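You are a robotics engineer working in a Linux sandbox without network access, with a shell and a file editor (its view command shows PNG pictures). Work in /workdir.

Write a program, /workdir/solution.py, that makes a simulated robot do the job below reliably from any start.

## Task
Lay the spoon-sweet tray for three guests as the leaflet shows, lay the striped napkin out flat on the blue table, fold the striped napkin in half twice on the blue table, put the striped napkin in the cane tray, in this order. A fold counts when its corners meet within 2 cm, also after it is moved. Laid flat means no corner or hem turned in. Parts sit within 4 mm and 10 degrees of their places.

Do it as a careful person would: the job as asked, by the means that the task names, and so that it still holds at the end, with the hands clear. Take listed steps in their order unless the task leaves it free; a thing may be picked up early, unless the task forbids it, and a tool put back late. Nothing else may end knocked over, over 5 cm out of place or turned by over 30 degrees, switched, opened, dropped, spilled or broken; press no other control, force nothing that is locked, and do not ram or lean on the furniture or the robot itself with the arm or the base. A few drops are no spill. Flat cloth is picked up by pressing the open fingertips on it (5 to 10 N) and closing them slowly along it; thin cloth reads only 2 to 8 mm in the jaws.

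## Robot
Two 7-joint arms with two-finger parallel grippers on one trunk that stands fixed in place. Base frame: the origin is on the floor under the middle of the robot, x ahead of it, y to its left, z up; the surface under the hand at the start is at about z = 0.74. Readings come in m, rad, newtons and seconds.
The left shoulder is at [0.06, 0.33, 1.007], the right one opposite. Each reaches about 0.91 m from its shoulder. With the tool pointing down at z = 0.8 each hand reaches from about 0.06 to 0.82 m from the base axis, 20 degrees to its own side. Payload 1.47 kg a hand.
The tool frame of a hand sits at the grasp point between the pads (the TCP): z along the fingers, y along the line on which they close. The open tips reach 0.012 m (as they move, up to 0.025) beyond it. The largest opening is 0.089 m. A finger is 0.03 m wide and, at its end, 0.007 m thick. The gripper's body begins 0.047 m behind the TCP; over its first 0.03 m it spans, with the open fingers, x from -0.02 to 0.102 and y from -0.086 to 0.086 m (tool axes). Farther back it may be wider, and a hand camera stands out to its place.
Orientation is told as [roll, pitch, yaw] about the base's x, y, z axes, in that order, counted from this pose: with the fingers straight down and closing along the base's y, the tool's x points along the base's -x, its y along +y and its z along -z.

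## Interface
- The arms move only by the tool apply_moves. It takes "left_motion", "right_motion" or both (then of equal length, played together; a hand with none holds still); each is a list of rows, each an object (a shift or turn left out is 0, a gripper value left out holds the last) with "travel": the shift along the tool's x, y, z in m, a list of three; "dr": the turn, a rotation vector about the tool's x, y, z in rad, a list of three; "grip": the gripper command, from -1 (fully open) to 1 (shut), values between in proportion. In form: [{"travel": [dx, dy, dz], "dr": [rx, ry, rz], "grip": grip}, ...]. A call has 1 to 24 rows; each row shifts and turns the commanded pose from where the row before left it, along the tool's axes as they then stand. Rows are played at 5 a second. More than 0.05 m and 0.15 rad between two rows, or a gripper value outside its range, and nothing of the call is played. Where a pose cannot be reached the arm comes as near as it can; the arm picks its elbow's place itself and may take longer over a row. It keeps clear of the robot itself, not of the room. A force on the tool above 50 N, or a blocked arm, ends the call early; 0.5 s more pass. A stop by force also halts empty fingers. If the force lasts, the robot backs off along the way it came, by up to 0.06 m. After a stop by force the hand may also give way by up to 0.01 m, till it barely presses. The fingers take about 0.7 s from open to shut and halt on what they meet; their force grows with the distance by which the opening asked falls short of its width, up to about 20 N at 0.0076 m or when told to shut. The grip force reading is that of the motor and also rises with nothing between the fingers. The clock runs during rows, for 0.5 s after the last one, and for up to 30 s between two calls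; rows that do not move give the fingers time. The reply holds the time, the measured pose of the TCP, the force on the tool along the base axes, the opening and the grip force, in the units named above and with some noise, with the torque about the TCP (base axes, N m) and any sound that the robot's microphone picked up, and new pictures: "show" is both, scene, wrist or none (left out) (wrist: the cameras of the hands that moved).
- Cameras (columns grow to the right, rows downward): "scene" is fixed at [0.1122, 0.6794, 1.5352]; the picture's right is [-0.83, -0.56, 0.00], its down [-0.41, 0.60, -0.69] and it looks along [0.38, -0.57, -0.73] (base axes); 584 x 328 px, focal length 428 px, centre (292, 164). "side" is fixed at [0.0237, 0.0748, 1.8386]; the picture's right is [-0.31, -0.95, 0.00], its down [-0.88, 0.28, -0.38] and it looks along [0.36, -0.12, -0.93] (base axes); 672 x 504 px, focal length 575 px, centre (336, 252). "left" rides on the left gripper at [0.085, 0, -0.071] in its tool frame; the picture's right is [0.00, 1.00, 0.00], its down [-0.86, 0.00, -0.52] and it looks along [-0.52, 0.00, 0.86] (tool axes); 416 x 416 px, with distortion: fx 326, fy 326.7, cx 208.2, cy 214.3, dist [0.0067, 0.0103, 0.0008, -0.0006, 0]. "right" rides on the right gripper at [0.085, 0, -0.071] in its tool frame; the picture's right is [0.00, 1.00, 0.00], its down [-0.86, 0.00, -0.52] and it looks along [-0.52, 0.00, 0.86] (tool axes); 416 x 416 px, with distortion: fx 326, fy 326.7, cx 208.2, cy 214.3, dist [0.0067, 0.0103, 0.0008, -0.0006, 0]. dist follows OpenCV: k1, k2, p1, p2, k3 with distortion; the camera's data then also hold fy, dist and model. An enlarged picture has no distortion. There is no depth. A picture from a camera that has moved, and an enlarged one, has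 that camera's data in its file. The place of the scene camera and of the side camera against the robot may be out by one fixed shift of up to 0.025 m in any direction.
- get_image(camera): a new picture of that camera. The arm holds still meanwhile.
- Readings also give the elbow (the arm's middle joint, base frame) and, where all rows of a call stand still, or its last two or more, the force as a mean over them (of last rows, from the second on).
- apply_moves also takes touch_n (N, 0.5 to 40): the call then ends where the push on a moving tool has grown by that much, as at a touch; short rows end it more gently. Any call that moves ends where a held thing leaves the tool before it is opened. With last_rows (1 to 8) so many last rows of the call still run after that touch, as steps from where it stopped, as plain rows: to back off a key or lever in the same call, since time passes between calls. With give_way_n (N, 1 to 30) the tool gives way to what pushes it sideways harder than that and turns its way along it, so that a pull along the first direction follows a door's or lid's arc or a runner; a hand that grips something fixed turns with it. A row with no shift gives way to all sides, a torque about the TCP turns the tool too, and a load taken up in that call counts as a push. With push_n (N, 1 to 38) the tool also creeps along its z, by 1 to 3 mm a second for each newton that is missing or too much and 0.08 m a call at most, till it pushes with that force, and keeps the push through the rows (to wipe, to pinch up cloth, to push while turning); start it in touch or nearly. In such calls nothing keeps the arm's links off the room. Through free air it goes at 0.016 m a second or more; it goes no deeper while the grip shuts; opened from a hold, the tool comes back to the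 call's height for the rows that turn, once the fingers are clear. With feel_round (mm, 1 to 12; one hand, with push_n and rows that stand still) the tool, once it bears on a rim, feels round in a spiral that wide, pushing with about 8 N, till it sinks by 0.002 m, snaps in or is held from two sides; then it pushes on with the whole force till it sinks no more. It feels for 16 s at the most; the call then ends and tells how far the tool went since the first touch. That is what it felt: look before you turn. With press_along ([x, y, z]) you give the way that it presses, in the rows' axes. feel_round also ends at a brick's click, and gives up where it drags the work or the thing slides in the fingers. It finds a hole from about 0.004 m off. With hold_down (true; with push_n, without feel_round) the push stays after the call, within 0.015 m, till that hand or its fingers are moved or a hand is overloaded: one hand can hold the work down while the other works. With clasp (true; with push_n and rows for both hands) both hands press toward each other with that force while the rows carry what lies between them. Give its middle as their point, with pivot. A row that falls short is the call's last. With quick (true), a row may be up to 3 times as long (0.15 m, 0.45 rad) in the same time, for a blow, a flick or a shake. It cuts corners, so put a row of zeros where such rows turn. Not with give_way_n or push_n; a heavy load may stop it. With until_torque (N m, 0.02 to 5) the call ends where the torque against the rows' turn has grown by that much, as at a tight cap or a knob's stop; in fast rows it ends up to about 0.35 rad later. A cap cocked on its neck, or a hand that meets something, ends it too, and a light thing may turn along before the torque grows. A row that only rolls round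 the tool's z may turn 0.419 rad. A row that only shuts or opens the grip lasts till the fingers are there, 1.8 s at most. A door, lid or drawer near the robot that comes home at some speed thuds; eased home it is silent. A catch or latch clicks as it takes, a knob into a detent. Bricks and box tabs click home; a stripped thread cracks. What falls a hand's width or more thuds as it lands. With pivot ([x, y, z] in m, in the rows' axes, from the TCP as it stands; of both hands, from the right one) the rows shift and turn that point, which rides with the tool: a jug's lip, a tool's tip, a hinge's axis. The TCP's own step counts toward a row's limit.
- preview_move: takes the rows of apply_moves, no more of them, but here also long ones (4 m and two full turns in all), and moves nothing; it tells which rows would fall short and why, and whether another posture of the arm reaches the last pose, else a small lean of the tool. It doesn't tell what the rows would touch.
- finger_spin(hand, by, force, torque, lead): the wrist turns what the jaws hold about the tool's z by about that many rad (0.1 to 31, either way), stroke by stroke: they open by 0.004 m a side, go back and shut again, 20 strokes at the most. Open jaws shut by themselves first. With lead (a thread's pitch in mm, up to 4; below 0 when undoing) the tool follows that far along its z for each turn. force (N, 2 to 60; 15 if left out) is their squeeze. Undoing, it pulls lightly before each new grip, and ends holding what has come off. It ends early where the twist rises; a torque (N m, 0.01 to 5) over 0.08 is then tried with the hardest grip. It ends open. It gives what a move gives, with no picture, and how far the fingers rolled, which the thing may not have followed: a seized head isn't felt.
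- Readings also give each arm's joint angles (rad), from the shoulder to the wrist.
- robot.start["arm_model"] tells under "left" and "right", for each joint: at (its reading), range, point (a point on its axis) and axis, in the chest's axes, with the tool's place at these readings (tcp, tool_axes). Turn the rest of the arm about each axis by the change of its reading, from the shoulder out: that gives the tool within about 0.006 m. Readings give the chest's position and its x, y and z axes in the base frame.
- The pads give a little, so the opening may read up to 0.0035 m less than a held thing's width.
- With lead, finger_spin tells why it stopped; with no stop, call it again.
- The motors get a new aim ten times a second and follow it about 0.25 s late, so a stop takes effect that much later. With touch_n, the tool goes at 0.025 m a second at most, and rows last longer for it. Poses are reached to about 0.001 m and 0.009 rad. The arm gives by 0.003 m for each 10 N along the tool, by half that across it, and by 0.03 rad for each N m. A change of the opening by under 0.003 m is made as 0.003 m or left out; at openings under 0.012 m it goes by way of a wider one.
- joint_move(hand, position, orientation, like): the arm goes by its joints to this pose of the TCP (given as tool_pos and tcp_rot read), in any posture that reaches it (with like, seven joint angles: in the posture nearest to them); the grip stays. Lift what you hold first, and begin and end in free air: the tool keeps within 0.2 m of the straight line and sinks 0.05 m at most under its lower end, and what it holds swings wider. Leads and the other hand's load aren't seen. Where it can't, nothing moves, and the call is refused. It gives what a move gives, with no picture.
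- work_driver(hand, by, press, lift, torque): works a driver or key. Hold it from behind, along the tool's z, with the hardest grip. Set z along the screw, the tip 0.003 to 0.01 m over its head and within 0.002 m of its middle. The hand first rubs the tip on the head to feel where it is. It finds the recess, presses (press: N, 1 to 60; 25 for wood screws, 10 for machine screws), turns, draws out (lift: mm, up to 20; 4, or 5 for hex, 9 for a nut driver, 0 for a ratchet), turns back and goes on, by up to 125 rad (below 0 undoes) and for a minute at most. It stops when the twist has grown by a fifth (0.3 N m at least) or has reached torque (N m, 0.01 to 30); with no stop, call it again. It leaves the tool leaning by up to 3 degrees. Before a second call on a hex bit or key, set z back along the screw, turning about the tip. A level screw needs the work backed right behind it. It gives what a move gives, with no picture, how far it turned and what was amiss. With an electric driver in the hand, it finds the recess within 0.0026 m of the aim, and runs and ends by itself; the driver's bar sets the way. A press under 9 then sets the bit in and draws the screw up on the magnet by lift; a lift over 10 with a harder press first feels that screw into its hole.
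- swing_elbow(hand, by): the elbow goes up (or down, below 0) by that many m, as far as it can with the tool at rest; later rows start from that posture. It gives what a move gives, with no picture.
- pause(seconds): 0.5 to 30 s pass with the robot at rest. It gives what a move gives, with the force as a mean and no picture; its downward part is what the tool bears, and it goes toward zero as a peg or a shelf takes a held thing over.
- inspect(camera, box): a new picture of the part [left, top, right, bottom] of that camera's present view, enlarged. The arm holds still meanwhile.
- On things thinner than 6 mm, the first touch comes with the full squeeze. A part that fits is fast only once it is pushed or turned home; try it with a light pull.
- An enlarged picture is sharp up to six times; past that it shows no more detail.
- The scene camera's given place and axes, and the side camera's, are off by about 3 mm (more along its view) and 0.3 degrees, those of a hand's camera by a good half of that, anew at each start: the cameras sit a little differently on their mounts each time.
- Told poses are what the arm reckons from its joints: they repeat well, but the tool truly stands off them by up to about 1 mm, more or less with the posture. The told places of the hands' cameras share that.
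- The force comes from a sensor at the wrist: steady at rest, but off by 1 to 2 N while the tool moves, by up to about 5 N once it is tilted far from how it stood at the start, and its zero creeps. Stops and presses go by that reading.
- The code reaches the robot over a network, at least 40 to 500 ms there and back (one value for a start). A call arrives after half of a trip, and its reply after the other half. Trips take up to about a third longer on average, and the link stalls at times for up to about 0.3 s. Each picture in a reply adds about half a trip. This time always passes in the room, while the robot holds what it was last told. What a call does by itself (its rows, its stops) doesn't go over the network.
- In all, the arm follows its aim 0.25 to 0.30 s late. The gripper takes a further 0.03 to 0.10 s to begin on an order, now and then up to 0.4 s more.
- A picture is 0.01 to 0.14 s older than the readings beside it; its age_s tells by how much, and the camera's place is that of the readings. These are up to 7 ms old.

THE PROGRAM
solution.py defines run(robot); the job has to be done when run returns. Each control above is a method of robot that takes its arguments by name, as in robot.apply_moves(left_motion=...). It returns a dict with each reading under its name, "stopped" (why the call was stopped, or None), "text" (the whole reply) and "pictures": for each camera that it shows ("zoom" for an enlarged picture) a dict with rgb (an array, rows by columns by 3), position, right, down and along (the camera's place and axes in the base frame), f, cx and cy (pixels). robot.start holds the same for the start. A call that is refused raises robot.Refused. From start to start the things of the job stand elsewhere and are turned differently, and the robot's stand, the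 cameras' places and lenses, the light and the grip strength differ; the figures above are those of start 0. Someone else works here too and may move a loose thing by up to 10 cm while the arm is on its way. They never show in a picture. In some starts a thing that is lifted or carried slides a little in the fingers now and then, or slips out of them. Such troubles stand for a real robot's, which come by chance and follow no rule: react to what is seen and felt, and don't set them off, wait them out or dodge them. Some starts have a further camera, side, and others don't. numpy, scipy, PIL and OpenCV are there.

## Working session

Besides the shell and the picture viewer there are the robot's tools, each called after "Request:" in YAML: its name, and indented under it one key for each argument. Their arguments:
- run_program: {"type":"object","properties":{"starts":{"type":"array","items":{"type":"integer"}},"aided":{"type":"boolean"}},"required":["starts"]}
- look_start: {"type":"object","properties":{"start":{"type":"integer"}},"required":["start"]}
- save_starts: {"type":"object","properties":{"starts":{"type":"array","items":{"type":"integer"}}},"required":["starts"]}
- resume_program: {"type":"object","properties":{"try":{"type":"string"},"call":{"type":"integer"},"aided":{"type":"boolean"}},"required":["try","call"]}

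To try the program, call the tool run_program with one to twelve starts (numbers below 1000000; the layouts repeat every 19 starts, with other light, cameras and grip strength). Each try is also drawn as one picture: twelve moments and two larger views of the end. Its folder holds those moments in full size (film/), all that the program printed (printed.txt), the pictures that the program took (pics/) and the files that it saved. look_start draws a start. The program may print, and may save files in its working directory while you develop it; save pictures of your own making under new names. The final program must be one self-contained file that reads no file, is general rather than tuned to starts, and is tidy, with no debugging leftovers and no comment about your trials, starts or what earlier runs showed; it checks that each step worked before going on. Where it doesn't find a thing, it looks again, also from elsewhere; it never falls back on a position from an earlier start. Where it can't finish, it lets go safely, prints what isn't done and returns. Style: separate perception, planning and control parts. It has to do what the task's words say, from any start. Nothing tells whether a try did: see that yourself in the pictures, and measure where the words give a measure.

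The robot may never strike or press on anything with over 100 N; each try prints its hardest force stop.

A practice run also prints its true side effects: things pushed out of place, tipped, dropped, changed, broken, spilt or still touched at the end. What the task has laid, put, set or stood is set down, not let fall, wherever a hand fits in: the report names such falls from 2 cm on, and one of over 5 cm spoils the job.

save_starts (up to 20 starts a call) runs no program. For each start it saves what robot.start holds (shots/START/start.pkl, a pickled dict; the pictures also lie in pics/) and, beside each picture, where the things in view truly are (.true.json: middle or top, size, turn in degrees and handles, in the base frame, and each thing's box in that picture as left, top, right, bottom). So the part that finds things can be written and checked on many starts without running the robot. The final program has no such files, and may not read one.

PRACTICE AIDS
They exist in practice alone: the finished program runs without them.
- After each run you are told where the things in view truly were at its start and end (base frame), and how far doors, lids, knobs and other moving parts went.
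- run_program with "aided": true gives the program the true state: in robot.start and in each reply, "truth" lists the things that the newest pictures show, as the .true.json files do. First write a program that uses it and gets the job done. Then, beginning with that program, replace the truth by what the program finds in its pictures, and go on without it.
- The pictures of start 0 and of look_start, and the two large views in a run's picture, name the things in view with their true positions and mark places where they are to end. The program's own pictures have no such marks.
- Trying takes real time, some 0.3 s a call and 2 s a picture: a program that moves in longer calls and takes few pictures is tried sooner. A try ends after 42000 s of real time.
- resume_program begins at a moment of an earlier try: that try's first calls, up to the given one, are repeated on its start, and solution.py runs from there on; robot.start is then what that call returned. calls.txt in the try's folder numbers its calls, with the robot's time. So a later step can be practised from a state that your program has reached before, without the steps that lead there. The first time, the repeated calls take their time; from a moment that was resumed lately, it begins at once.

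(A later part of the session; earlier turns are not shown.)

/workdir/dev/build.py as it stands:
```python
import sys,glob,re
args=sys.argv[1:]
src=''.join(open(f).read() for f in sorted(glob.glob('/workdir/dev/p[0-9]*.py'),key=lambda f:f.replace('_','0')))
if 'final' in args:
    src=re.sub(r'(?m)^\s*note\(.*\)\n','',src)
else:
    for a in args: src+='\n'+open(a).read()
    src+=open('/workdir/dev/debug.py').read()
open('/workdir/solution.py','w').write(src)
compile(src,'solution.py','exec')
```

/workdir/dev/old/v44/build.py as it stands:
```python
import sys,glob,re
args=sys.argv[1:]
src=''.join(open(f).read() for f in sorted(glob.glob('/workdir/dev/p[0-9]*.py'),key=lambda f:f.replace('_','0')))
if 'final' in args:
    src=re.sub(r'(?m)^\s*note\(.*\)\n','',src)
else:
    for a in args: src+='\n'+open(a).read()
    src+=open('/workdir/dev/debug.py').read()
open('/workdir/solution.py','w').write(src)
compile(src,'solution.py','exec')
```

```bash
cd /workdir/dev; mkdir -p old/v44; cp p*.py x*.py build.py old/v44/; cat p6_napkin.py
```

```text
OPT = dict(rounds=110, again=False)


class NapkinFolder:
    """Spreads the napkin, folds it twice and lays it in the cane tray."""

    def __init__(self, bench):
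        self.bench, self.arms, self.scene = bench, bench.arms, bench.scene
        self.site = self.pivot = self.basket_home = self.doubted = None
        self.shunned, self.wiped, self.spines = [], [], []
        self.last_share, self.may_turn, self.stalls, self.nearly_flat, self.vain_wipes = None, True, 0, 0, 0

    def tidy_away(self):
        self.make_room()
        try:
            self.fold_and_stow()
        finally:
            persist("the cane tray is not back in its place", self.slide_basket, self.basket_home)

    def fold_and_stow(self):
        """Goes on from each shape that looks right, and back to spreading from any other."""
        for _ in range(OPT['rounds']):
            cloth, folds = self.view(), len(self.spines)
            try:
                if not cloth.lies_folded(folds, 0.002 * (folds == 0 and self.nearly_flat > 12)):
                    self.spines = []
                    self.flatten(cloth)
                elif folds == 1 and abs(wrap(self.spines[0] - np.pi / 2)) > 0.4:
                    self.turn(cloth, wrap(np.pi / 2 - self.spines[0]), folding_place(self.site))
                elif folds < 2:
                    self.fold(cloth, folds)
                elif OPT['again']:
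                    self.nearly_flat = 0
                    self.stow(cloth)
                    note('ALL DONE')
                    self.fetch(stripes_in(self.find_basket(), self.scene))
                else:
                    return self.stow(cloth)
            except Setback as setback:
                note('SETBACK', setback)
                continue
        raise Trouble("the napkin is not " + ("laid flat and folded", "folded twice", "in the cane tray")[len(self.spines)])

    def make_room(self):
        """Chooses where the napkin is to lie, and slides the cane tray away from there for the time being."""
        bench, scene = self.bench, self.scene
        bench.take_turn("right")
        bench.calibrate("right", scene.basket)
        others = [solid for solid in scene.solids() if solid is not scene.basket]
        self.site, self.basket_home = plan_site(scene.table, others), scene.basket.xy.copy()
        note('SITE', self.site.xy, self.site.yaw)
        self.pivot = plan_pivot(self.site, others)
        aside = scene.basket.xy + plan_shift(scene.basket, self.site, self.pivot, scene.table, others)
        persist("the cane tray is in the napkin's way", self.slide_basket, aside)

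    def find_basket(self):
        bench, scene = self.bench, self.scene
        bench.take_turn("right")
        bench.travel("right", overview_pose("right", scene.basket.xy, 0.33), MAX_OPENING)
        view = bench.look("right")
        if not scene.refresh(view, scene.basket):
            bench.survey()
            raise Setback("the cane tray is not where it was")
        return view

    def slide_basket(self, goal):
        arms, bench = self.arms, self.bench
        for _ in range(3):
            stripes, basket = stripes_in(self.find_basket(), self.scene), self.scene.basket
            shift = goal - basket.xy
            if np.linalg.norm(shift) < 0.012:
                return
            grasp = rim_grasp(basket, shift, [solid for solid in self.scene.solids() if solid is not basket], stripes)
            bench.travel("right", grasp.at_height(0.08), 0.022)
            arms.go("right", grasp.at_height(0.055))
            if arms.go("right", grasp, touch_n=5) == "done":
                arms.set_opening(["right"], 0.0, rows=4)
                note('RIM', arms.opening("right"), shift)
                if arms.opening("right") > 0.003:
                    arms.go("right", arms.pose("right").moved(shift), speed=0.1)
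                    basket.xy = basket.xy + arms.pose("right").xy - grasp.xy
                arms.set_opening(["right"], 0.016)
            arms.go("right", arms.pose("right").at_height(0.09))
        raise Setback("it does not follow the hand")

    def view(self):
        """Looks down on the napkin, from other places again until all of it is in the picture."""
        bench, scene = self.bench, self.scene
        for turn in (0.0, 0.0, 0.7, -0.7, 0.0):
            bench.take_turn("right")
            bench.travel("right", overview_pose("right", scene.napkin, 0.46, turn), MAX_OPENING)
            self.arms.unwind("right")
            cloth = Cloth([bench.look("right")], Grid.around(scene.napkin, 0.3, 0.001), scene)
            if cloth.found:
                scene.napkin = cloth.centre
            else:
                bench.survey()
            if cloth.whole:
                note('CLOTH', cloth, self.arms.robot.n)
                return cloth
        raise Trouble("the napkin is not to be seen in full")

    def touch_down(self, hand):
        """Lowers the fingertips until they touch close over the table."""
        for _ in range(3):
            self.arms.go(hand, self.arms.pose(hand).at_height(0.015), speed=0.02, touch_n=2)
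            if self.arms.pose(hand).height < TIP_LENGTH + 0.007:
                break

    def work_jaws(self, shifts, opening, push, rows):
        """Opens or shuts jaws that press on the table, while the hands shift over it."""
        arms = self.arms
        for hand in shifts:
            self.touch_down(hand)
        ramps = {hand: np.linspace(grip_command(arms.opening(hand)), grip_command(opening), rows + 1)[1:] for hand in shifts}
        steps = {hand: [*(shift @ arms.pose(hand).R[:2, :2] / rows).tolist(), 0.0] for hand, shift in shifts.items()}
        arms.play({hand: [STILL] * int(push / 5 + 1) + [{"grip": float(grip), "travel": steps[hand]} for grip in ramp]
                   for hand, ramp in ramps.items()}, push_n=push)

    def come_over(self, cloth, poses, opening):
        """Brings the hands close over poses on the cloth, if it still lies as it was seen."""
        hands = sorted(poses, reverse=True)
        for hand in hands:
            self.bench.travel(hand, poses[hand].at_height(0.13 if reach_margin(hand, poses[hand]) > 0.02 else 0.075), opening)
        if cloth and not cloth.same_as(self.doubted) and not cloth.agrees_with(self.bench.look(hands[0]), self.scene):
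            self.doubted = cloth
            raise Setback("it was moved")
        self.doubted = None
        self.arms.follow({hand: [poses[hand].at_height(0.042)] for hand in hands}, speed=0.12)

    def pinch_up(self, cloth, carry, thickness=0.0006):
        """Pinches the cloth where a carry begins."""
        arms, hands, style = self.arms, list(carry.pinches), next(iter(carry.pinches.values())).style
        self.come_over(cloth, {hand: carry.start_pose(hand) for hand in hands}, style.opening)
        self.work_jaws({hand: pinch.shift for hand, pinch in carry.pinches.items()}, 0.0, style.push, round(style.opening / 0.005))
        if arms.readings["stopped"]:
            arms.set_opening(hands, 0.0, rows=3, push_n=style.push)
        note('PINCH', *['%s%.1f' % (hand[0], 1000 * arms.opening(hand)) for hand in hands], carry.margin, style)
        if min(arms.opening(hand) for hand in hands) < thickness:
            self.undo_pinches(carry)
            raise Setback("the jaws missed it")

    def undo_pinches(self, carry, wider=0.0):
        """Opens the jaws on the table, so that the cloth between the fingers lies flat again."""
        opening = next(iter(carry.pinches.values())).style.opening
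        shifts = {hand: pinch.shift_to_open(hand, self.arms.pose(hand), wider) for hand, pinch in carry.pinches.items()}
        self.work_jaws(shifts, opening + wider, 3, 7)
        self.rise(shifts)

    def rise(self, hands):
        self.arms.follow({hand: [self.arms.pose(hand).moved(up=0.07)] for hand in hands}, speed=0.15)

    def trace(self, carry, lines, speed=0.15):
        """Takes the hands along lines, also on from where a call ended early."""
        ways = carry.poses(lines)
        lead = next(iter(ways))
        while ways[lead]:
            outcome = self.arms.follow(ways, speed)
            if outcome in ("done", "blocked"):
                break
            note('TRACE', outcome)
            nearest = np.argmin([dist(pose.p, self.arms.pose(lead).p) for pose in ways[lead]])
            ways = {hand: way[max(nearest, 1):] for hand, way in ways.items()}

    def stretch(self, carry):
        """Draws the hands apart until the hem between them is taut, and gives the span at which it just is not."""
        arms = self.arms
        arms.follow(carry.poses(carry.down[:1]), speed=0.012, touch_n=2)
        tips = [arms.pose(hand).p + TIP_LENGTH * arms.pose(hand).R[:, 2] for hand in HANDS]
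        taut = (arms.force("right") - arms.force("left")) @ unit(tips[0] - tips[1]) / 2
        note('SPAN', carry.up[-1].span, dist(*tips), taut)
        return dist(*tips) - 0.003 - 0.001 * np.clip(taut, 0, 10)

    def flatten(self, cloth):
        """Wipes over a flaw in a napkin that is nearly flat, for as long as that helps. A flaw that outlasts
        wiping and spreading is tucked under, so the napkin is turned over. Any other napkin is spread."""
        flaw, solids = cloth.flaw(), self.scene.solids()
        if cloth.share > 0.94 and cloth.has_size(0, slack=0.012) and DEEPEST_FLAWS[0] <= flaw.depth < 0.04:
            self.nearly_flat += 1
            wipe = plan_wipe(flaw, solids)
            if wipe.margin > 0 and all(dist(flaw.xy, old.xy) > 0.04 or flaw.depth < old.depth - 0.0025 for old in self.wiped):
                return self.wipe(cloth, flaw, wipe)
            self.vain_wipes += 1
            flip = self.vain_wipes > (flaw.depth < 0.011) and plan_flip(cloth, flaw, self.site, solids)
            if flip and flip.margin > -0.002:
                return self.flip(cloth, flip)
        self.spread(cloth)

    def flip(self, cloth, carry):
        """Lays the napkin with its free hem upside down, for the next spreading to take it by that hem."""
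        note('FLIP', carry.down[-1], carry.margin)
        self.pinch_up(cloth, carry)
        self.trace(carry, carry.up + carry.down)
        self.undo_pinches(carry)
        self.scene.napkin, self.shunned, self.wiped = self.site.xy, [carry.down[2].end(hand) for hand in HANDS], []
        self.last_share, self.vain_wipes, self.may_turn = 0.4, 0, False

    def wipe(self, cloth, flaw, wipe):
        arms, hand = self.arms, wipe.hand
        note('WIPE', hand, flaw, wipe.margin)
        self.bench.take_turn(hand)
        self.come_over(cloth, {hand: wipe.poses[0]}, WIPE_OPENINGS[0])
        self.touch_down(hand)
        rows = [dict(row_between(a, b), grip=grip_command(opening))
                for a, b, opening in zip(wipe.poses, wipe.poses[1:], WIPE_OPENINGS[1:])]
        arms.play({hand: [STILL] * 4 + rows}, push_n=5)
        self.rise([hand])
        self.wiped.append(flaw)

    def slide(self, cloth, stops):
        """Presses on the napkin and takes it through stops, each a place and the turn up to there."""
        arms, (goal, turn) = self.arms, stops[-1]
        stroke = plan_sliding([(cloth.centre, 0.0), *stops], self.scene.table, self.scene.solids())
        note('TURN', stroke.hand, turn, stroke.margin)
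        if stroke.margin < -0.005:
            return
        self.bench.take_turn(stroke.hand)
        self.come_over(cloth, {stroke.hand: stroke.poses[0]}, PRESS_OPENING)
        self.touch_down(stroke.hand)
        arms.play({stroke.hand: [STILL] * 3}, push_n=4)
        height = arms.pose(stroke.hand).height
        arms.go(stroke.hand, *(pose.at_height(height) for pose in stroke.poses[1:]), speed=0.08, push_n=4)
        self.rise([stroke.hand])
        self.shunned = [goal + turn2(turn) @ (spot - cloth.centre) for spot in self.shunned]
        self.scene.napkin, self.spines = goal, [spine + turn for spine in self.spines]

    def turn(self, cloth, angle, goal):
        self.slide(cloth, [*turning_at(self.pivot, angle), (goal, angle)])

    def spread(self, cloth):
        """Lays the napkin out by two of its tips, or else by one. Where that brings no gain, the pinch is varied."""
        first = self.last_share is None
        self.shunned, self.wiped = self.shunned + [flaw.xy for flaw in self.wiped[-1:]], []
        self.stalls = 0 if first or cloth.share > min(self.last_share + 0.06, 0.85) else self.stalls + 1
        self.last_share = cloth.share
        style, carry = OTHER_STYLES[(self.stalls - 1) % len(OTHER_STYLES)] if self.stalls else PLAIN, None
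        if not first and self.stalls % 4 != 3:
            carry, turn = choose_spreading(cloth, self.shunned, style, self.site, self.scene.table, self.scene.solids())
            turning = turn and (not carry or self.may_turn and cloth.share < 0.94)
            self.may_turn = not turning
            if turning:
                self.turn(cloth, turn, self.site.xy)
                cloth = self.view()
                carry, _ = choose_spreading(cloth, self.shunned, style, self.site, self.scene.table, self.scene.solids())
        if carry:
            self.pinch_up(cloth, carry)
            self.shunned = [carry.down[-1].end(hand) for hand in HANDS]
            self.trace(carry, carry.up, 0.18)
            span = self.stretch(carry)
            self.trace(carry, [replace(line, span=span) for line in carry.down])
        else:
            tip = max(cloth.tips(), key=lambda tip: min(tip.turn, 1.0) + 2 * tip.likeness * (not first) - 8 * dist(tip.xy, (0.2, 0.0)))
            carry = plan_tug(cloth, tip, style, 0.3 if self.stalls > 1 or cloth.share < 0.3 else 0.0, self.site, self.scene.solids())
            note('TUG', tip, carry.down[0], carry.margin)
            self.pinch_up(cloth, carry)
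            self.shunned = []
            self.trace(carry, carry.up + carry.down, 0.15)
        self.undo_pinches(carry, WIDER_TO_SPREAD)
        self.scene.napkin = self.site.xy

    def fold(self, cloth, folds):
        carry = plan_fold(cloth, folds, self.site, self.scene.table, self.scene.solids())
        if carry.margin < -0.008:
            if folds:
                self.turn(cloth, wrap(np.pi / 2 - self.spines[0]), folding_place(self.site))
            else:
                self.turn(cloth, wrap(self.site.yaw - cloth.box().yaw, np.pi / 2), self.site.xy)
            raise Setback("it lay out of reach")
        note('FOLD', carry.up[0], carry.down[-1], carry.margin)
        (self.crease if folds else self.pinch_up)(cloth, carry)
        self.trace(carry, carry.up + carry.down, 0.12)
        self.release(carry)

    def crease(self, cloth, carry):
        """A pinch on the table is sure of both layers only at the first fold's spine. So one hand lifts a ridge
        there, and the other one clamps that ridge at the open side."""
        arms = self.arms
        loose, bound = sorted(HANDS, key=lambda hand: carry.pinches[hand].xy @ heading(self.spines[0]))
        self.bench.take_turn(bound)
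        self.pinch_up(cloth, replace(carry, pinches={bound: carry.pinches[bound]}), 0.0012)
        for deeper in (0.0, 0.008, 0.004):
            prop, clamp = plan_ridge(carry, bound, loose, deeper)
            if deeper:
                arms.set_opening([loose], CLAMP_OPENING, rows=4)
            arms.go(bound, prop, speed=0.05)
            if not deeper:
                self.bench.travel(loose, clamp.at_height(0.125), CLAMP_OPENING)
            arms.go(loose, clamp, speed=0.08)
            arms.set_opening([loose], 0.0, rows=8)
            note('PINCH', *['%s%.1f' % (h[0], 1000 * arms.opening(h)) for h in HANDS], carry.margin, FOLD_STYLES[1], 'CLAMP', loose)
            if FOUR_LAYERS[0] < arms.opening(loose) < FOUR_LAYERS[1]:
                break
        if min(map(arms.opening, HANDS)) < 0.0012:
            arms.set_opening([loose], CLAMP_OPENING)
            self.rise([loose])
            arms.go(bound, carry.start_pose(bound).moved(up=0.006), speed=0.05)
            self.undo_pinches(replace(carry, pinches={bound: carry.pinches[bound]}))
            raise Setback("the jaws missed it")
        span = dist(*(pose.p + 0.012 * pose.R[:, 2] for pose in map(arms.pose, HANDS)))
        carry.up, carry.down = ([replace(line, span=span) for line in lines] for lines in (carry.up, carry.down))

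    def release(self, carry):
        """Draws the leaning fingers off the spine of a fold."""
        arms = self.arms
        arms.set_opening(HANDS, 0.012 + max(map(arms.opening, HANDS)), rows=3)
        arms.follow({hand: [pose.at(pose.p - 0.035 * pose.R[:, 2]), pose.at(pose.p - 0.05 * pose.R[:, 2] + 0.06 * UP)]
                     for hand, pose in zip(HANDS, map(arms.pose, HANDS))}, speed=0.1)
        arms.set_opening(HANDS, 0.04)
        self.spines = [spine + carry.down[-1].yaw - carry.up[0].yaw for spine in self.spines]
        self.spines.append(carry.down[-1].yaw)
        self.scene.napkin = carry.down[-1].middle - 0.05 * heading(self.spines[-1])
        self.shunned, self.wiped, self.last_share, self.vain_wipes = [], [], 1.0, 0

    def stow(self, cloth):
        try:
            self.scoop(self.push_out(cloth))
        except Setback:
            self.pull_back()
            raise
        self.lay_in_basket()
        stripes = stripes_in(self.find_basket(), self.scene)
        note('SNAP stowed', self.arms.robot.n, stripes and (stripes.kind.half, self.scene.basket.inward(stripes.xy)))
        if not lies_stowed(stripes, self.scene.basket):
            self.fetch(stripes)
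            raise Setback("it does not lie folded in the cane tray")

    def push_out(self, cloth):
        """Slides the folded napkin until its open corner juts out, and gives the point of the table's edge under that."""
        table, stops = self.scene.table, way_out(self.scene.table)
        ahead, edge = heading(SCOOP_YAW), scooping_place(table)
        for _ in range(4):
            diagonal = cloth.diagonal(self.spines[0] + wrap(self.spines[1] - self.spines[0]) / 2)
            box, turn = cloth.box(), wrap(SCOOP_YAW - diagonal)
            corner = box.xy - np.hypot(*box.kind.half) * heading(diagonal)
            if dist(box.xy, stops[-1]) > 0.2:
                self.slide(cloth, [(xy, turn) for xy in stops if xy[1] < box.xy[1] or xy is stops[-1]])
            else:
                seen = edge - (edge_error(cloth.view, table, edge), 0.0)
                overhang = (seen[0] - corner[0]) / ahead[0]
                note('OVERHANG', overhang, seen, corner, turn)
                if abs(overhang - OVERHANG) < 0.006 and abs(turn) < 0.2 and dist(corner + overhang * ahead, edge) < 0.025:
                    return corner + overhang * ahead
                self.slide(cloth, [(seen + (np.hypot(*box.kind.half) - OVERHANG) * ahead + cloth.centre - box.xy, turn)])
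            cloth = self.view()
            if not SHORTEST_SIDES[2, 0] / 2 < min(cloth.box().kind.half) <= max(cloth.box().kind.half) < LONGEST_SIDES[2, 1] / 2:
                break
        raise Setback("it does not lie ready at the table's edge")

    def pull_back(self):
        """Slides the napkin from the table's edge back to where it was folded."""
        cloth, stops = self.view(), way_out(self.scene.table)
        if cloth.centre[1] < stops[0][1] - 0.05:
            self.slide(cloth, [(xy, 0.0) for xy in (*(stop for stop in stops[1::-1] if stop[1] > cloth.centre[1]), folding_place(self.site))])

    def scoop(self, edge):
        """Takes the four layers by their faces at the open corner, so that the corners stay together."""
        arms, way = self.arms, plan_scoop(edge)
        poses = [scoop_pose(point, SCOOP_YAW, SCOOP_LEAN, SCOOP_OPENING) for point in way]
        self.bench.travel("right", poses[0], SCOOP_OPENING)
        arms.go("right", *poses[1:3], speed=0.08)
        arms.go("right", *poses[3:], speed=0.03)
        self.work_upper_finger(0.0, 9)
        note('SCOOP %.1f' % (1000 * arms.opening("right")))
        if arms.opening("right") < 0.0015:
            self.let_go_of_corner()
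            raise Setback("the jaws missed its corner")
        arms.go("right", *plan_hoisting(way[-1], HANGING_DIAGONAL), speed=0.1)

    def work_upper_finger(self, opening, rows):
        """Opens or shuts the right hand's leaning jaws with the lower fingertip staying where it is."""
        arms = self.arms
        openings = np.linspace(arms.opening("right"), opening, rows + 1)
        tips = np.array([(0.0, width / 2, tip_length(width)) for width in openings])
        arms.play({"right": [{"travel": (before - after).tolist(), "grip": grip_command(width)}
                             for before, after, width in zip(tips, tips[1:], openings[1:])] + [STILL] * 2})

    def let_go_of_corner(self):
        self.work_upper_finger(0.018, 3)
        pose = self.arms.pose("right")
        self.arms.go("right", *(pose.moved(-back * unit(pose.lean), up) for back, up in ((0.022, 0.012), (0.05, 0.03), (0.06, 0.08))), speed=0.06)

    def lay_in_basket(self):
        arms, scene = self.arms, self.scene
        yaw = bearing(scene.basket.xy - SHOULDER["right"][:2]) + 1.3
        arms.go("right", viewing_pose(lifted(scene.basket.xy, 0), 0.38, yaw, CAMERA_PITCH), speed=0.12)
        pose = arms.pose("right")
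        hanging = Thing(Kind("napkin", (0.1, 0.025), 0.0, HANGING_DIAGONAL + 0.03), pose.xy, pose.yaw, pose.height - HANGING_DIAGONAL - 0.03)
        scene.refresh(self.bench.look("right"), scene.basket, [hanging], least_shift=0.004)
        stroke = plan_stowing(HANGING_DIAGONAL, scene.basket, [solid for solid in scene.solids() if solid is not scene.basket])
        note('STOW', stroke.poses[-1], stroke.margin)
        arms.go("right", stroke.poses[0].at_height(max(stroke.poses[0].height, pose.height)), *stroke.poses, speed=0.1)
        self.let_go_of_corner()

    def fetch(self, stripes):
        """Takes the napkin back to its site, if it lies on the cane tray."""
        self.spines = []
        if stripes:
            carry = plan_fetching(stripes, self.scene.basket, self.site, self.scene.solids())
            self.pinch_up(None, carry)
            self.trace(carry, carry.up + carry.down)
            self.undo_pinches(carry)
```

```bash
cd /workdir/dev; cat p3b_napkin.py
```

```text
FINGERTIP = patch(np.linspace(-0.014, 0.014, 15), np.linspace(0.0005, 0.0065, 4))
STOW_OPENING = 0.06
PRESS_OPENING = 0.07
WIPE_OPENINGS = np.linspace(0.01, 0.066, 12)
TIP_LENGTH = 0.025
LEAN = 0.5
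SCOOP_YAW, SCOOP_LEAN, SCOOP_OPENING, OVERHANG = 0.45, 0.9, 0.085, 0.044
HALF_DIAGONAL = NAPKIN_SIDE / 4 * np.sqrt(2)
HANGING_DIAGONAL = 0.166


@dataclass
class Style:
    """A way to pinch: a light push well inside the edge takes the top layer alone, a firm one takes all.
    `cover` is the share of each fingertip that lies on the cloth; `turn` turns the jaws from across a hem to along it."""
    opening: float
    push: float
    cover: float = 1.0
    inset: float = 0.0
    turn: float = 0.0


PLAIN = Style(0.038, 6, 0.55)
OTHER_STYLES = [Style(0.038, 3, inset=0.004), Style(0.038, 4, 0.5, turn=np.pi / 2), PLAIN,
                Style(0.044, 3, inset=0.025), Style(0.05, 7, inset=0.012)]
FOLD_STYLES = [Style(0.037, 7, inset=0.008), Style(0.044, 8, inset=0.008)]
CLAMP_OPENING, WIDER_TO_SPREAD = 0.064, 0.016
FOUR_LAYERS = (0.00235, 0.006)


def plan_site(table, solids):
    """Where the napkin can lie flat with room round it and in reach of both hands."""
    ground, grid = Grid((0.05, -0.75), (0.95, 0.55), 0.002), Grid((0.3, -0.5), (0.7, 0.3), 0.004)
    free = 0.01 - table.gap(ground.xy)
    for solid in solids:
        free = np.minimum(free, solid.gap(ground.xy) - 0.2 * np.clip(solid.lift + solid.kind.height - 0.04, 0, 0.12))
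    steps, best = np.linspace(-0.5, 0.5, 14) * NAPKIN_SIDE, None
    for yaw in np.arange(-0.4, 0.7, 0.05):
        site = Thing(NAPKIN, np.zeros(2), yaw)
        room = ground.read(free, grid.xy[:, :, None] + site.outward(patch(steps, steps))).min(-1)
        reach = np.ones(grid.shape)
        for hand, end in itertools.product(HANDS, (-1, 1)):
            out = np.linalg.norm(grid.xy + site.outward((end * 0.13, SIDE[hand] * 0.12)) - SHOULDER[hand][:2], axis=-1)
            reach = np.minimum(reach, np.minimum(0.70 - out, out - 0.24))
        merit = np.minimum(room, 0.03) + 0.05 * room + 0.2 * np.minimum(reach, 0.1) + np.minimum(reach, 0.02) - 0.02 * abs(yaw)
        cell = np.unravel_index(merit.argmax(), grid.shape)
        if best is None or merit[cell] > best[0]:
            best = merit[cell], Thing(NAPKIN, grid.xy[cell], yaw)
    return best[1]


def overview_pose(hand, spot, distance, turn=0.0):
    """A pose that looks straight down on a spot, or at a slant where that is out of reach."""
    yaw = bearing(spot - SHOULDER[hand][:2]) + np.pi + turn
    poses = [viewing_pose(lifted(spot, 0), distance, yaw, slant, 0.1) for slant in (0.1, 0.0, 0.2, -0.1, 0.3, -0.2, -0.35)]
    return max(poses, key=lambda pose: min(reach_margin(hand, pose), 0.02))


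def plan_pivot(site, solids):
    """The spot near the site where the napkin has room to turn round."""
    spots = site.xy + patch(*[np.arange(-0.08, 0.081, 0.004)] * 2)
    room = np.min([solid.gap(spots) for solid in solids], 0) - NAPKIN_SIDE / np.sqrt(2)
    return spots[(np.minimum(room, 0.012) - 0.1 * np.linalg.norm(spots - site.xy, axis=1)).argmax()]


def folding_place(site):
    """Where the napkin is to lie between its folds: near its site, and well before the right shoulder."""
    return np.array([site.xy[0] - 0.02, np.clip(site.xy[1], -0.24, -0.17)])


def near_edge(table, y):
    """The point of the table's near edge at a y."""
    track = patch(np.arange(0, 0.7, 0.001), y)
    return track[np.argmax(table.gap(track) < 0)]


def has_drop(table):
    """Whether cloth can hang down between the table and the robot's stand."""
    return near_edge(table, -0.2)[0] > STAND_FRONT + 0.055


def scooping_place(table):
    """The point of the table's edge, beside the robot's stand, where a finger can get under the folded napkin."""
    return near_edge(table, STAND_END - 0.08)


def way_out(table):
    """The places, one after the other, by which the folded napkin's middle gets past the right shoulder
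    until its open corner juts out over the table's edge."""
    edge = scooping_place(table)
    x = max(edge[0] + 0.075, 0.32)
    return [np.array([x + 0.01, -0.27]), np.array([x, -0.42]), edge + (HALF_DIAGONAL + 0.004 - OVERHANG) * heading(SCOOP_YAW)]


def plan_shift(basket, site, pivot, table, solids):
    """The shortest way to slide the cane tray well clear of where the napkin is to lie, to turn, and to go out by."""
    shifts = [length * heading(angle) for length in np.arange(0, 0.45, 0.01) for angle in np.arange(-2.4, 0.8, 0.1)]
    stops = way_out(table)
    lane = np.vstack(np.linspace(stops[:-1], stops[1:], 6))

    def room(shift):
        halfway, end = (Thing(BASKET, basket.xy + part * shift, basket.yaw) for part in (0.5, 1.0))
        edge = np.vstack([halfway.corners(), end.corners()])
        return min(site.gap(end.corners()).min() - 0.07, end.gap(pivot) - NAPKIN_SIDE / np.sqrt(2) - 0.02,
                   end.gap(lane).min() - HALF_DIAGONAL - 0.02, 2 * (0.03 - table.gap(edge).max()),
                   0.66 - dist(end.xy, SHOULDER["right"][:2]), *(solid.gap(edge).min() - 0.01 for solid in solids), 0.0)

    return max(shifts, key=room)


def rim_grasp(basket, shift, solids, stripes):
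    """The pose with the jaws astride a wall of the cane tray that is best in reach before and after a shift,
    and clear of the napkin if that lies inside."""
    def merit(pose):
        ends = [pose, pose.moved(shift)]
        return (min(*(reach_margin("right", end) for end in ends), 0.04) - 0.03 * abs(unit(pose.xy - basket.xy) @ turn2(np.pi / 2) @ unit(shift))
                + min(clearance(ends, hand_points(0.03), solids).min(), 0.02) + (min(stripes.gap(pose.xy), 0.03) if stripes else 0))

    return max((Pose(lifted(basket.xy + 0.092 * heading(wall), 0.037), wall + turn)
                for wall in basket.yaw + np.arange(4) * np.pi / 2 for turn in (-np.pi / 2, np.pi / 2)), key=merit)


def fingertips_at(hand, xy, height, yaw, lean):
    """The pose with the shut fingertips at a point, leaning along the arm as far as its reach asks for."""
    out, best = unit(xy - SHOULDER[hand][:2]), None
    for extra in sorted(np.linspace(-0.7, 0.7, 15), key=abs) if height > 0.03 else (0.0,):
        pose = Pose([0, 0, 0], yaw, lean + extra * out)
        pose = pose.at(lifted(xy, height) - TIP_LENGTH * pose.R[:, 2])
        margin = reach_margin(hand, pose)
        if best is None or margin > best[0]:
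            best = margin, pose
        if margin > 0.008:
            break
    return best[1]


@dataclass
class Line:
    """The level line between the hands' fingertips. Its yaw is the way ahead, with the left hand on the left;
    `tilt` leans the fingers that way, and `splay` toward each other. A line without span is one hand's place."""
    middle: np.ndarray
    yaw: float
    span: float
    height: float = 0.0
    tilt: float = 0.0
    splay: float = 0.0

    @staticmethod
    def between(left, right):
        return Line((left + right) / 2, bearing(left - right) - np.pi / 2, dist(left, right))

    def end(self, hand):
        return self.middle + SIDE[hand] * self.span / 2 * heading(self.yaw + np.pi / 2)

    def moved(self, ahead, height, tilt=0.0):
        return replace(self, middle=self.middle + ahead * heading(self.yaw), height=height, tilt=tilt)

    def lean(self, hand):
        return turn2(self.yaw) @ (self.tilt, -SIDE[hand] * self.splay)

    def pose(self, hand, turn):
        return fingertips_at(hand, self.end(hand), self.height, self.yaw + turn, self.lean(hand))


def hoist(first, last):
    """Lines that lead from the table up to where the cloth hangs, rising before they go across."""
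    return [replace(first, middle=first.middle + (last.middle - first.middle) * t ** 1.5, yaw=first.yaw + (last.yaw - first.yaw) * t ** 1.5,
                    height=first.height + (last.height - first.height) * np.sin(t * np.pi / 2), tilt=last.tilt * t ** 1.5)
            for t in np.linspace(0, 1, 7)[1:]]


def touching_down(last, way, length, run, dip=0.008):
    """The two lines between which hanging cloth first touches the table, while it is already on its way."""
    lower = last.moved(-way * (length - dip + run - 0.007), length - dip)
    return [lower.moved(-way * 2.3 * (dip + 0.014), length + 0.014), lower]


def drape(last, way, length, run, dip=0.008):
    """Lines along which cloth of a length, hanging from the hands, is drawn onto the table in the way ahead (1)
    or back (-1), and is drawn on by `run` to straighten it."""
    return touching_down(last, way, length, run, dip) + [
        last.moved(-way * 0.035, 0.035, last.tilt), last.moved(0, last.height + 0.012, last.tilt), last]


def over_edge(table, last, length, aside=0.0):
    """Lines along which cloth of a length is lowered beyond the table's near edge and drawn up over it.
    Its hem then never meets the table end on, and what was bent under is pulled straight.
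    Where only a slot is left between the table and the robot's stand, the hem is dipped into that."""
    yaw = last.yaw + wrap(table.yaw - last.yaw, np.pi / 2)
    track = last.middle - np.outer(np.arange(0, 0.6, 0.002), heading((yaw + last.yaw) / 2 + aside))
    edge, radius = replace(last, middle=track[np.argmax(table.gap(track) > 0)], yaw=yaw), length - 0.035
    if has_drop(table):
        entry, steps = edge, ((-0.025, 0.02), (-0.025, -0.035))
    else:
        entry = replace(edge, middle=np.array([STAND_FRONT + 0.009, last.span / 2 - 0.14]))
        steps = ((-0.036, 0.025), (-0.021, -0.008), (-0.001, -0.03), (0.035, -0.04))
    return [*(entry.moved(ahead, length + up, -LEAN) for ahead, up in steps),
            *(edge.moved(radius * np.sin(angle), radius * np.cos(angle), -LEAN) for angle in (0.4, 0.9)),
            last.moved(-0.035, 0.035, last.tilt), last.moved(0, last.height + 0.012, last.tilt), last]


def room_along(lines, solids):
    """The least distance from the solids of cloth that hangs or trails from a row of lines."""
    across = np.array([np.linspace(line.end("left"), line.end("right"), 10) for line in lines])
    return min(solid.gap(np.linspace(across[:-1], across[1:], 8)).min() for solid in solids)


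def room_to_land(lines, solids):
    """The room that cloth has on the last stretch of its way, and before that, where it may brush the fork block."""
    return min(room_along(lines[-5:], solids), room_along(lines, [solid for solid in solids if solid.kind is not BLOCK]) + 0.025)


@dataclass
class Pinch:
    """Where open jaws press on the cloth, and how the hand moves while they shut."""
    xy: np.ndarray
    closing: np.ndarray
    style: Style
    shift: np.ndarray = (0.0, 0.0)
    lean: np.ndarray = (0.0, 0.0)

    def pose(self, hand):
        return fingertips_at(hand, self.xy, 0.0, bearing(self.closing) + np.pi / 2, np.array(self.lean))

    def shift_to_open(self, hand, pose, wider):
        """How the hand moves from a pose while the jaws open again, wider than they were at first."""
        return -turn2(pose.yaw - self.pose(hand).yaw) @ self.shift * (1 + wider / self.style.opening)


def pinch_near(cloth, xy, closing, style):
    """The spot nearest to a point at which both open fingertips lie on the cloth."""
    spots = xy + patch(*[np.arange(-0.07, 0.07, 0.0015)] * 2)
    axes = np.array([turn2(np.pi / 2) @ closing, closing])
    tips = [spots[:, None] + side * (FINGERTIP + (0, style.opening / 2)) @ axes for side in (-1, 1)]
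    covered = np.min([(cloth.grid.read(cloth.inside, tip) > style.inset).mean(1) for tip in tips], 0)
    return spots[(np.linalg.norm(spots - xy, axis=1) + np.maximum(style.cover - covered, 0)).argmin()]


@dataclass
class Carry:
    """Cloth is pinched, taken up along some lines and laid down along others; `turns` are the tools' yaws on a line."""
    pinches: dict
    turns: dict
    up: list
    down: list
    margin: float

    def start_pose(self, hand):
        return self.pinches[hand].pose(hand)

    def poses(self, lines):
        return {hand: [line.pose(hand, turn) for line in lines] for hand, turn in self.turns.items()}


def plan_carry(pinches, first, up, down, solids):
    """Turns each tool the way round that leaves the most room to its joints, to the things about and to the other arm."""
    options, best = {hand: [] for hand in pinches}, None
    for (hand, pinch), sign in itertools.product(pinches.items(), (1, -1)):
        pinch = replace(pinch, closing=sign * pinch.closing)
        turn = bearing(pinch.closing) + np.pi / 2 - first.yaw
        poses = [pinch.pose(hand)] + [line.pose(hand, turn) for line in up + down]
        twists = np.array([arm_posture(hand, pose)[2] for pose in poses])
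        swept = poses[:1] + [a.mix(b, t) for a, b in zip(poses, poses[1:]) for t in np.arange(1, 0, -0.03 / max(dist(a.p, b.p), 0.03))]
        swept.append(poses[0].moved(pinch.shift))
        opened = poses[-1].moved(pinch.shift_to_open(hand, poses[-1], WIDER_TO_SPREAD))
        margin = min(*(reach_margin(hand, pose) for pose in poses), 2 - np.abs(np.diff(twists)).max(initial=0),
                     clearance(swept, hand_points(pinch.style.opening), solids).min() + 0.005,
                     clearance([opened], hand_points(pinch.style.opening + WIDER_TO_SPREAD), solids)[0] + 0.003)
        options[hand].append((pinch, turn, poses, margin, np.abs(twists - np.pi).max()))
    for choice in itertools.product(*options.values()):
        chosen, turns, tracks, margins, twists = zip(*choice)
        apart = [arms_apart(dict(zip(pinches, poses))) - 0.004 for poses in zip(*tracks) if len(poses) == 2]
        margin = min([*margins, *apart])
        merit = min(margin, 0.015) - 0.001 * sum(twists)
        if best is None or merit > best[0]:
            best = merit, Carry(dict(zip(pinches, chosen)), dict(zip(pinches, turns)), up, down, margin)
    return best[1]


def plan_tug(cloth, tip, style, hanging, site, solids):
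    """One hand draws a tip of the napkin across its site: low over the table, or with a length of it hanging."""
    across = turn2(np.pi / 2) @ tip.outward
    pinch, carries = Pinch(pinch_near(cloth, tip.xy, across, replace(style, cover=style.cover ** 2)), across, style), []
    first = Line(pinch.xy, bearing(tip.outward), 0.0)
    for swing, radius in itertools.product((1.1, 1.4, 0.7, 1.8, 0.0, -0.7, -1.4, -1.8, 2.4, -2.4), (0.14, 0.1)):
        last = Line(site.xy + radius * heading(first.yaw + swing), first.yaw + (1 if hanging else 0.6) * swing, 0.0, 0.006)
        down = drape(last, 1, hanging, 0.0) if hanging else [replace(last, height=0.025), last]
        up = hoist(first, down[0]) if hanging else [replace(first, height=0.025)]
        carries.append(plan_carry({"right": pinch}, first, up, down, solids))
        if carries[-1].margin > 0.008:
            break
    return max(carries, key=lambda carry: carry.margin)


def hem_pinches(cloth, hem, style):
    """Pinches that plough up the ends of a hem, the line that the hands then hold,
    the way ahead (1) or back (-1) that leads out of the napkin, and how much of it will hang."""
    way, pinches = -np.sign((cloth.centre - hem.middle) @ heading(hem.yaw)), {}
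    for hand in HANDS:
        inward = -way * heading(hem.yaw + way * SIDE[hand] * style.turn)
        pinches[hand] = Pinch(pinch_near(cloth, hem.end(hand), inward, style), inward, style, inward * style.opening / 2)
    first = Line.between(*(pinches[hand].xy + pinches[hand].shift for hand in HANDS))
    return pinches, first, way, NAPKIN_SIDE - style.opening * np.cos(style.turn) - style.inset - 0.005


def plan_spreading(cloth, left, right, style, site, table, solids):
    """Both hands take two tips, let the napkin hang from them, and draw it onto its site:
    over the table's edge if they hold its far side."""
    (pinches, first, way, hanging), carries = hem_pinches(cloth, Line.between(left.xy, right.xy), style), []
    last = Line(site.outward((way * (hanging - NAPKIN_SIDE / 2), 0)), first.yaw + wrap(site.yaw - first.yaw), first.span, 0.004)
    landings = [over_edge(table, last, hanging, aside) for aside in (0.0, -0.2, 0.2) if way > 0]
    landings += [drape(replace(last, middle=last.middle + aside * heading(last.yaw + np.pi / 2)), way, hanging, run)
                 for run, aside in ((0.04, 0.0), (0.02, 0.0), (0.0, 0.0), (0.0, 0.025))]
    for down in landings:
        widest = [replace(line, span=NAPKIN_SIDE + 0.006) for line in down]
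        carries.append(plan_carry(pinches, first, hoist(first, down[0]), widest, solids))
        if down[0].tilt:
            carries[-1].margin = min(carries[-1].margin, room_to_land(widest, solids))
        if carries[-1].margin > (0.002 if down[0].tilt else 0.008):
            break
    return max(carries, key=lambda carry: carry.margin)


@dataclass
class Stroke:
    """The poses through which one hand goes while its fingertips press on the napkin."""
    hand: str
    poses: list
    margin: float


def plan_wipe(flaw, solids):
    """As the jaws open, one finger keeps pressing on its spot and the other skims outward over a flaw."""
    anchor, wipes = lifted(flaw.xy - max(0.073, 2 * flaw.depth + 0.025) * flaw.outward, 0.001), []
    for hand, side in itertools.product(HANDS[::-1], (1, -1)):
        poses = []
        for opening in WIPE_OPENINGS:
            lean = flaw.outward * np.arcsin(0.0016 / (opening + 0.007))
            pose = Pose([0, 0, 0], bearing(side * flaw.outward) - np.pi / 2, lean)
            poses.append(pose.at(anchor - pose.R @ (0.0, -side * (opening / 2 + 0.007), tip_length(opening))))
        margin = min(*(room_alone(hand, pose.moved(up=up)) for pose in poses[::len(poses) - 1] for up in (0.0, 0.05)),
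                     *(clearance([pose], hand_points(opening), solids)[0] for pose, opening in zip(poses, WIPE_OPENINGS)))
        wipes.append(Stroke(hand, poses, margin))
    return max(wipes, key=lambda wipe: min(wipe.margin, 0.01))


def plan_sliding(stops, table, solids):
    """Open jaws press on the napkin's middle and take it through stops, each a place and the turn up to there."""
    strokes = []
    for hand, yaw in itertools.product(HANDS[::-1], np.arange(8) * np.pi / 4):
        poses = [Pose(lifted(xy, tip_length(PRESS_OPENING)), yaw + turned) for xy, turned in stops]
        twists = np.array([arm_posture(hand, pose)[2] for pose in poses])
        fingertips = poses[-1].xy + np.vstack([side * (FINGERTIP + (0, PRESS_OPENING / 2)) for side in (-1, 1)]) @ turn2(poses[-1].yaw).T
        strokes.append(Stroke(hand, poses, min(*(room_alone(hand, pose) for pose in poses), 2 - np.abs(np.diff(twists)).max(),
                                               clearance(poses, hand_points(PRESS_OPENING), solids).min(),
                                               0.005 - table.gap(fingertips).max())))
    return max(strokes, key=lambda stroke: min(stroke.margin, 0.02))


def turning_at(xy, turn):
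    """Stops that turn the napkin on the spot."""
    return [(xy, turn * part) for part in np.linspace(0, 1, 8)]


def edge_merit(cloth, a, b):
    """How likely two tips are the ends of one of the napkin's hems."""
    length, ahead = dist(a.xy, b.xy), turn2(np.pi / 2) @ unit(b.xy - a.xy)
    across = (cloth.outline - a.xy) @ ahead
    beyond = min(across.max(), -across.min())
    if length < 0.12:
        return -np.inf
    return (sum(tip.likeness + 0.5 * min(tip.turn, 1.4) for tip in (a, b)) - 25 * beyond
            - (20 if cloth.share > 0.8 else 6) * max(NAPKIN_SIDE - 0.005 - length, 0) - 30 * max(length - NAPKIN_SIDE - 0.012, 0))


def choose_spreading(cloth, shunned, style, site, table, solids):
    """The carry by the likeliest hem that both hands reach, rather one that ends at none of the shunned spots,
    and the turn of the napkin that would bring a much better hem to the front."""
    def merit(pair):
        return edge_merit(cloth, *pair) - 0.3 * sum(dist(tip.xy, spot) < 0.07 for spot in shunned for tip in pair)

    pairs = sorted((pair for pair in itertools.permutations(cloth.tips(), 2) if merit(pair) > -0.5), key=merit, reverse=True)
    if not pairs:
        return None, 0.0
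    best = Line.between(*(tip.xy for tip in pairs[0]))
    turn = wrap(site.yaw - best.yaw - np.pi * ((cloth.centre - best.middle) @ heading(best.yaw) < 0)) if cloth.share > 0.7 else 0.0
    for left, right in pairs:
        if abs(wrap(Line.between(left.xy, right.xy).yaw - site.yaw)) < 2.1:
            carry = plan_spreading(cloth, left, right, style, site, table, solids)
            note('EDGE', left, right, merit((left, right)), carry.margin, 'best', merit(pairs[0]))
            if carry.margin > -0.002:
                return carry, turn * (merit(pairs[0]) > merit((left, right)) + 0.25)
    return None, turn


def plan_flip(cloth, flaw, site, solids):
    """Both hands let the napkin hang by a hem far from a flaw, lay its lower part down on its face,
    and the rest back over that."""
    corners, carries = cloth.corners(), []
    hems = [Line.between(corners[k], corners[k - step]) for k in range(4) for step in (1, 3)]
    for hem, shift in itertools.product(hems, patch((0.0, -0.04, 0.04), (0.02, -0.01))):
        if dist(hem.middle, flaw.xy) > 0.22 and abs(wrap(hem.yaw - site.yaw)) < 2.2:
            pinches, first, way, hanging = hem_pinches(cloth, replace(hem, span=hem.span - 0.008), PLAIN)
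            middle, upper = Line(site.outward(shift), first.yaw + wrap(site.yaw - first.yaw), first.span), hanging - 0.17
            turning = middle.moved(-way * 0.115, upper + 0.004)
            down = touching_down(turning.moved(-way * upper, 0), -way, hanging, 0.04) + [
                turning, middle.moved(-way * 0.03, 0.03), middle.moved(0, 0.018), middle.moved(0, 0.008)]
            carries.append(plan_carry(pinches, first, hoist(first, down[0]), down, solids))
            if carries[-1].margin > 0.006:
                break
    return max(carries, key=lambda carry: carry.margin, default=None)


def fold_pinches(line, style):
    return {hand: Pinch(line.end(hand), heading(line.yaw), style, lean=line.lean(hand)) for hand in HANDS}


def held_line(line, style):
    """The stretch of a middle line that the fingertips hold; over a short one the hands lean apart."""
    return replace(line, span=line.span - 2 * style.inset, splay=0.06 * (line.span < 0.75 * NAPKIN_SIDE))


def middle_lines(cloth):
    """The lines that the napkin can be folded along, each both ways round, with the length of the halves."""
    corners = cloth.frame()
    middles = (corners + np.roll(corners, -1, 0)) / 2
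    lines = [(Line.between(middles[k], middles[k - 2]), dist(middles[k - 1], middles[k - 3]) / 2) for k in range(4)]
    return [(line, length) for line, length in lines if line.span < 2.4 * length]


def plan_fold(cloth, folds, site, table, solids):
    """Both hands pinch up the ends of the middle line that faces the robot best, let the halves hang together,
    and draw them onto the table: over its edge where there is room for that."""
    style, best = FOLD_STYLES[folds], None
    line, length = min(middle_lines(cloth), key=lambda option: abs(wrap(option[0].yaw - 0.2)))
    first, hanging = held_line(line, style), length - style.opening / 2
    options = itertools.product((True, False), (0.0, 0.25, 0.5), patch(np.arange(-0.09, 0.07, 0.03), np.arange(-0.06, 0.1, 0.03)))
    for by_edge, yaw, shift in sorted(options, key=lambda option: (not option[0], 2 * option[1] + 10 * np.linalg.norm(option[2]))):
        middle = Line(folding_place(site) + shift, first.yaw + wrap(yaw - first.yaw), first.span - 0.003, splay=first.splay)
        half = Thing(Kind("napkin", (length / 2, first.span / 2 + style.inset), 0.0, 0.0), middle.middle, middle.yaw)
        last = middle.moved(hanging - length / 2, 0.008, -LEAN)
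        down = over_edge(table, last, hanging) if by_edge else drape(last, 1, hanging, 0.02)
        raised = replace(first, height=hanging + 0.055)
        up = [raised, *hoist(raised, replace(down[0], height=raised.height))[1::2]]
        margin = min(-table.gap(half.corners()).max() - 0.01, room_to_land(up[1:] + down, solids) - 0.015,
                     *(solid.gap(half.corners()).min() - 0.01 for solid in solids))
        if best and margin <= best.margin:
            continue
        carry = plan_carry(fold_pinches(first, style), first, up, down, solids)
        carry.margin = min(carry.margin, margin)
        if best is None or carry.margin > best.margin:
            best = carry
        if best.margin > 0.003:
            break
    return best


def plan_ridge(carry, bound, loose, deeper):
    """The pose in which one hand props up its end of a middle line, and the other hand's pose astride
    the far end of the ridge that this raises."""
    start, end = carry.pinches[bound], carry.pinches[loose]
    way = unit(end.xy - start.xy)
    return (replace(start, lean=0.4 * way).pose(bound).moved(up=0.045 + 1.5 * deeper),
            replace(end, xy=end.xy - 0.012 * way, lean=-0.12 * way).pose(loose).moved(up=0.026 - deeper))


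def scoop_pose(point, yaw, lean, opening=0.0):
    """The pose with the jaws one over the other, the lower fingertip at a point, and the fingers leaning the way of `yaw`."""
    pose = Pose([0, 0, 0], yaw + np.pi / 2, lean * heading(yaw))
    return pose.at(point - pose.R @ (0.0, opening / 2, tip_length(opening)))


def plan_scoop(edge):
    """The way of the lower fingertip: down outside of a corner that juts out over a point of the table's edge,
    in under it, and up with it."""
    return [lifted(edge - out * heading(SCOOP_YAW), height) for out, height in
            ((0.066, 0.07), (0.066, -0.045), (0.015, -0.045), (0.018, -0.012), (0.012, 0.006))]


def plan_hoisting(grip, length):
    """Poses that lift a length of cloth by its corner without drawing it over the table's edge."""
    ahead = np.append(heading(SCOOP_YAW), 0.0)
    return [scoop_pose(grip + length * ((1 - np.cos(angle)) * ahead + (np.sin(angle) + 0.1 * angle ** 2) * UP),
                       SCOOP_YAW, SCOOP_LEAN * (1 - angle / 2)) for angle in np.linspace(0.3, 1.5, 5)]


def plan_stowing(length, basket, solids):
    """The napkin, hanging by its open corner, is laid on a corner of the cane tray's rim and drawn in along the diagonal."""
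    strokes = []
    for yaw in basket.yaw + (np.arange(4) + 0.5) * np.pi / 2:
        ahead = np.append(heading(yaw), 0.0)
        rim, middle = lifted(basket.xy, basket.kind.height) + 0.126 * ahead, lifted(basket.xy, 0.0)
        poses = [scoop_pose(rim + 0.012 * ahead + (length + up) * UP, yaw, 0.2) for up in (0.025, -0.012)]
        poses += [scoop_pose(rim + (length - 0.012) * (np.cos(angle) * UP - np.sin(angle) * ahead), yaw, 0.2 + 0.4 * angle)
                  for angle in (0.4, 0.8, 1.2)]
        poses += [scoop_pose(middle - (length - HALF_DIAGONAL - short) * ahead + height * UP, yaw, 0.75)
                  for short, height in ((0.018, 0.04), (0.004, 0.02))]
        twists = np.array([arm_posture("right", pose)[2] for pose in poses])
        strokes.append(Stroke("right", poses, min(*(room_alone("right", pose) for pose in poses), 2 - np.abs(np.diff(twists)).max(),
                                                  clearance(poses, hand_points(0.0), solids).min())))
    return max(strokes, key=lambda stroke: min(stroke.margin, 0.03) - 0.003 * abs(wrap(stroke.poses[0].yaw - np.pi / 2 - SCOOP_YAW)))


def plan_fetching(stripes, basket, site, solids):
    """One hand lifts the napkin out of the cane tray by any part, and draws it onto its site."""
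    xy = basket.outward(np.clip(basket.inward(stripes.xy), -0.04, 0.04))
    first = Line(xy, bearing(site.xy - xy), 0.0)
    down = drape(Line(site.xy + 0.08 * heading(first.yaw), first.yaw, 0.0, 0.006), 1, 0.18, 0.0)
    pinch = Pinch(xy, heading(basket.yaw), Style(0.05, 10))
    return plan_carry({"right": pinch}, first, [replace(first, height=0.25)], down, [solid for solid in solids if solid is not basket])
```

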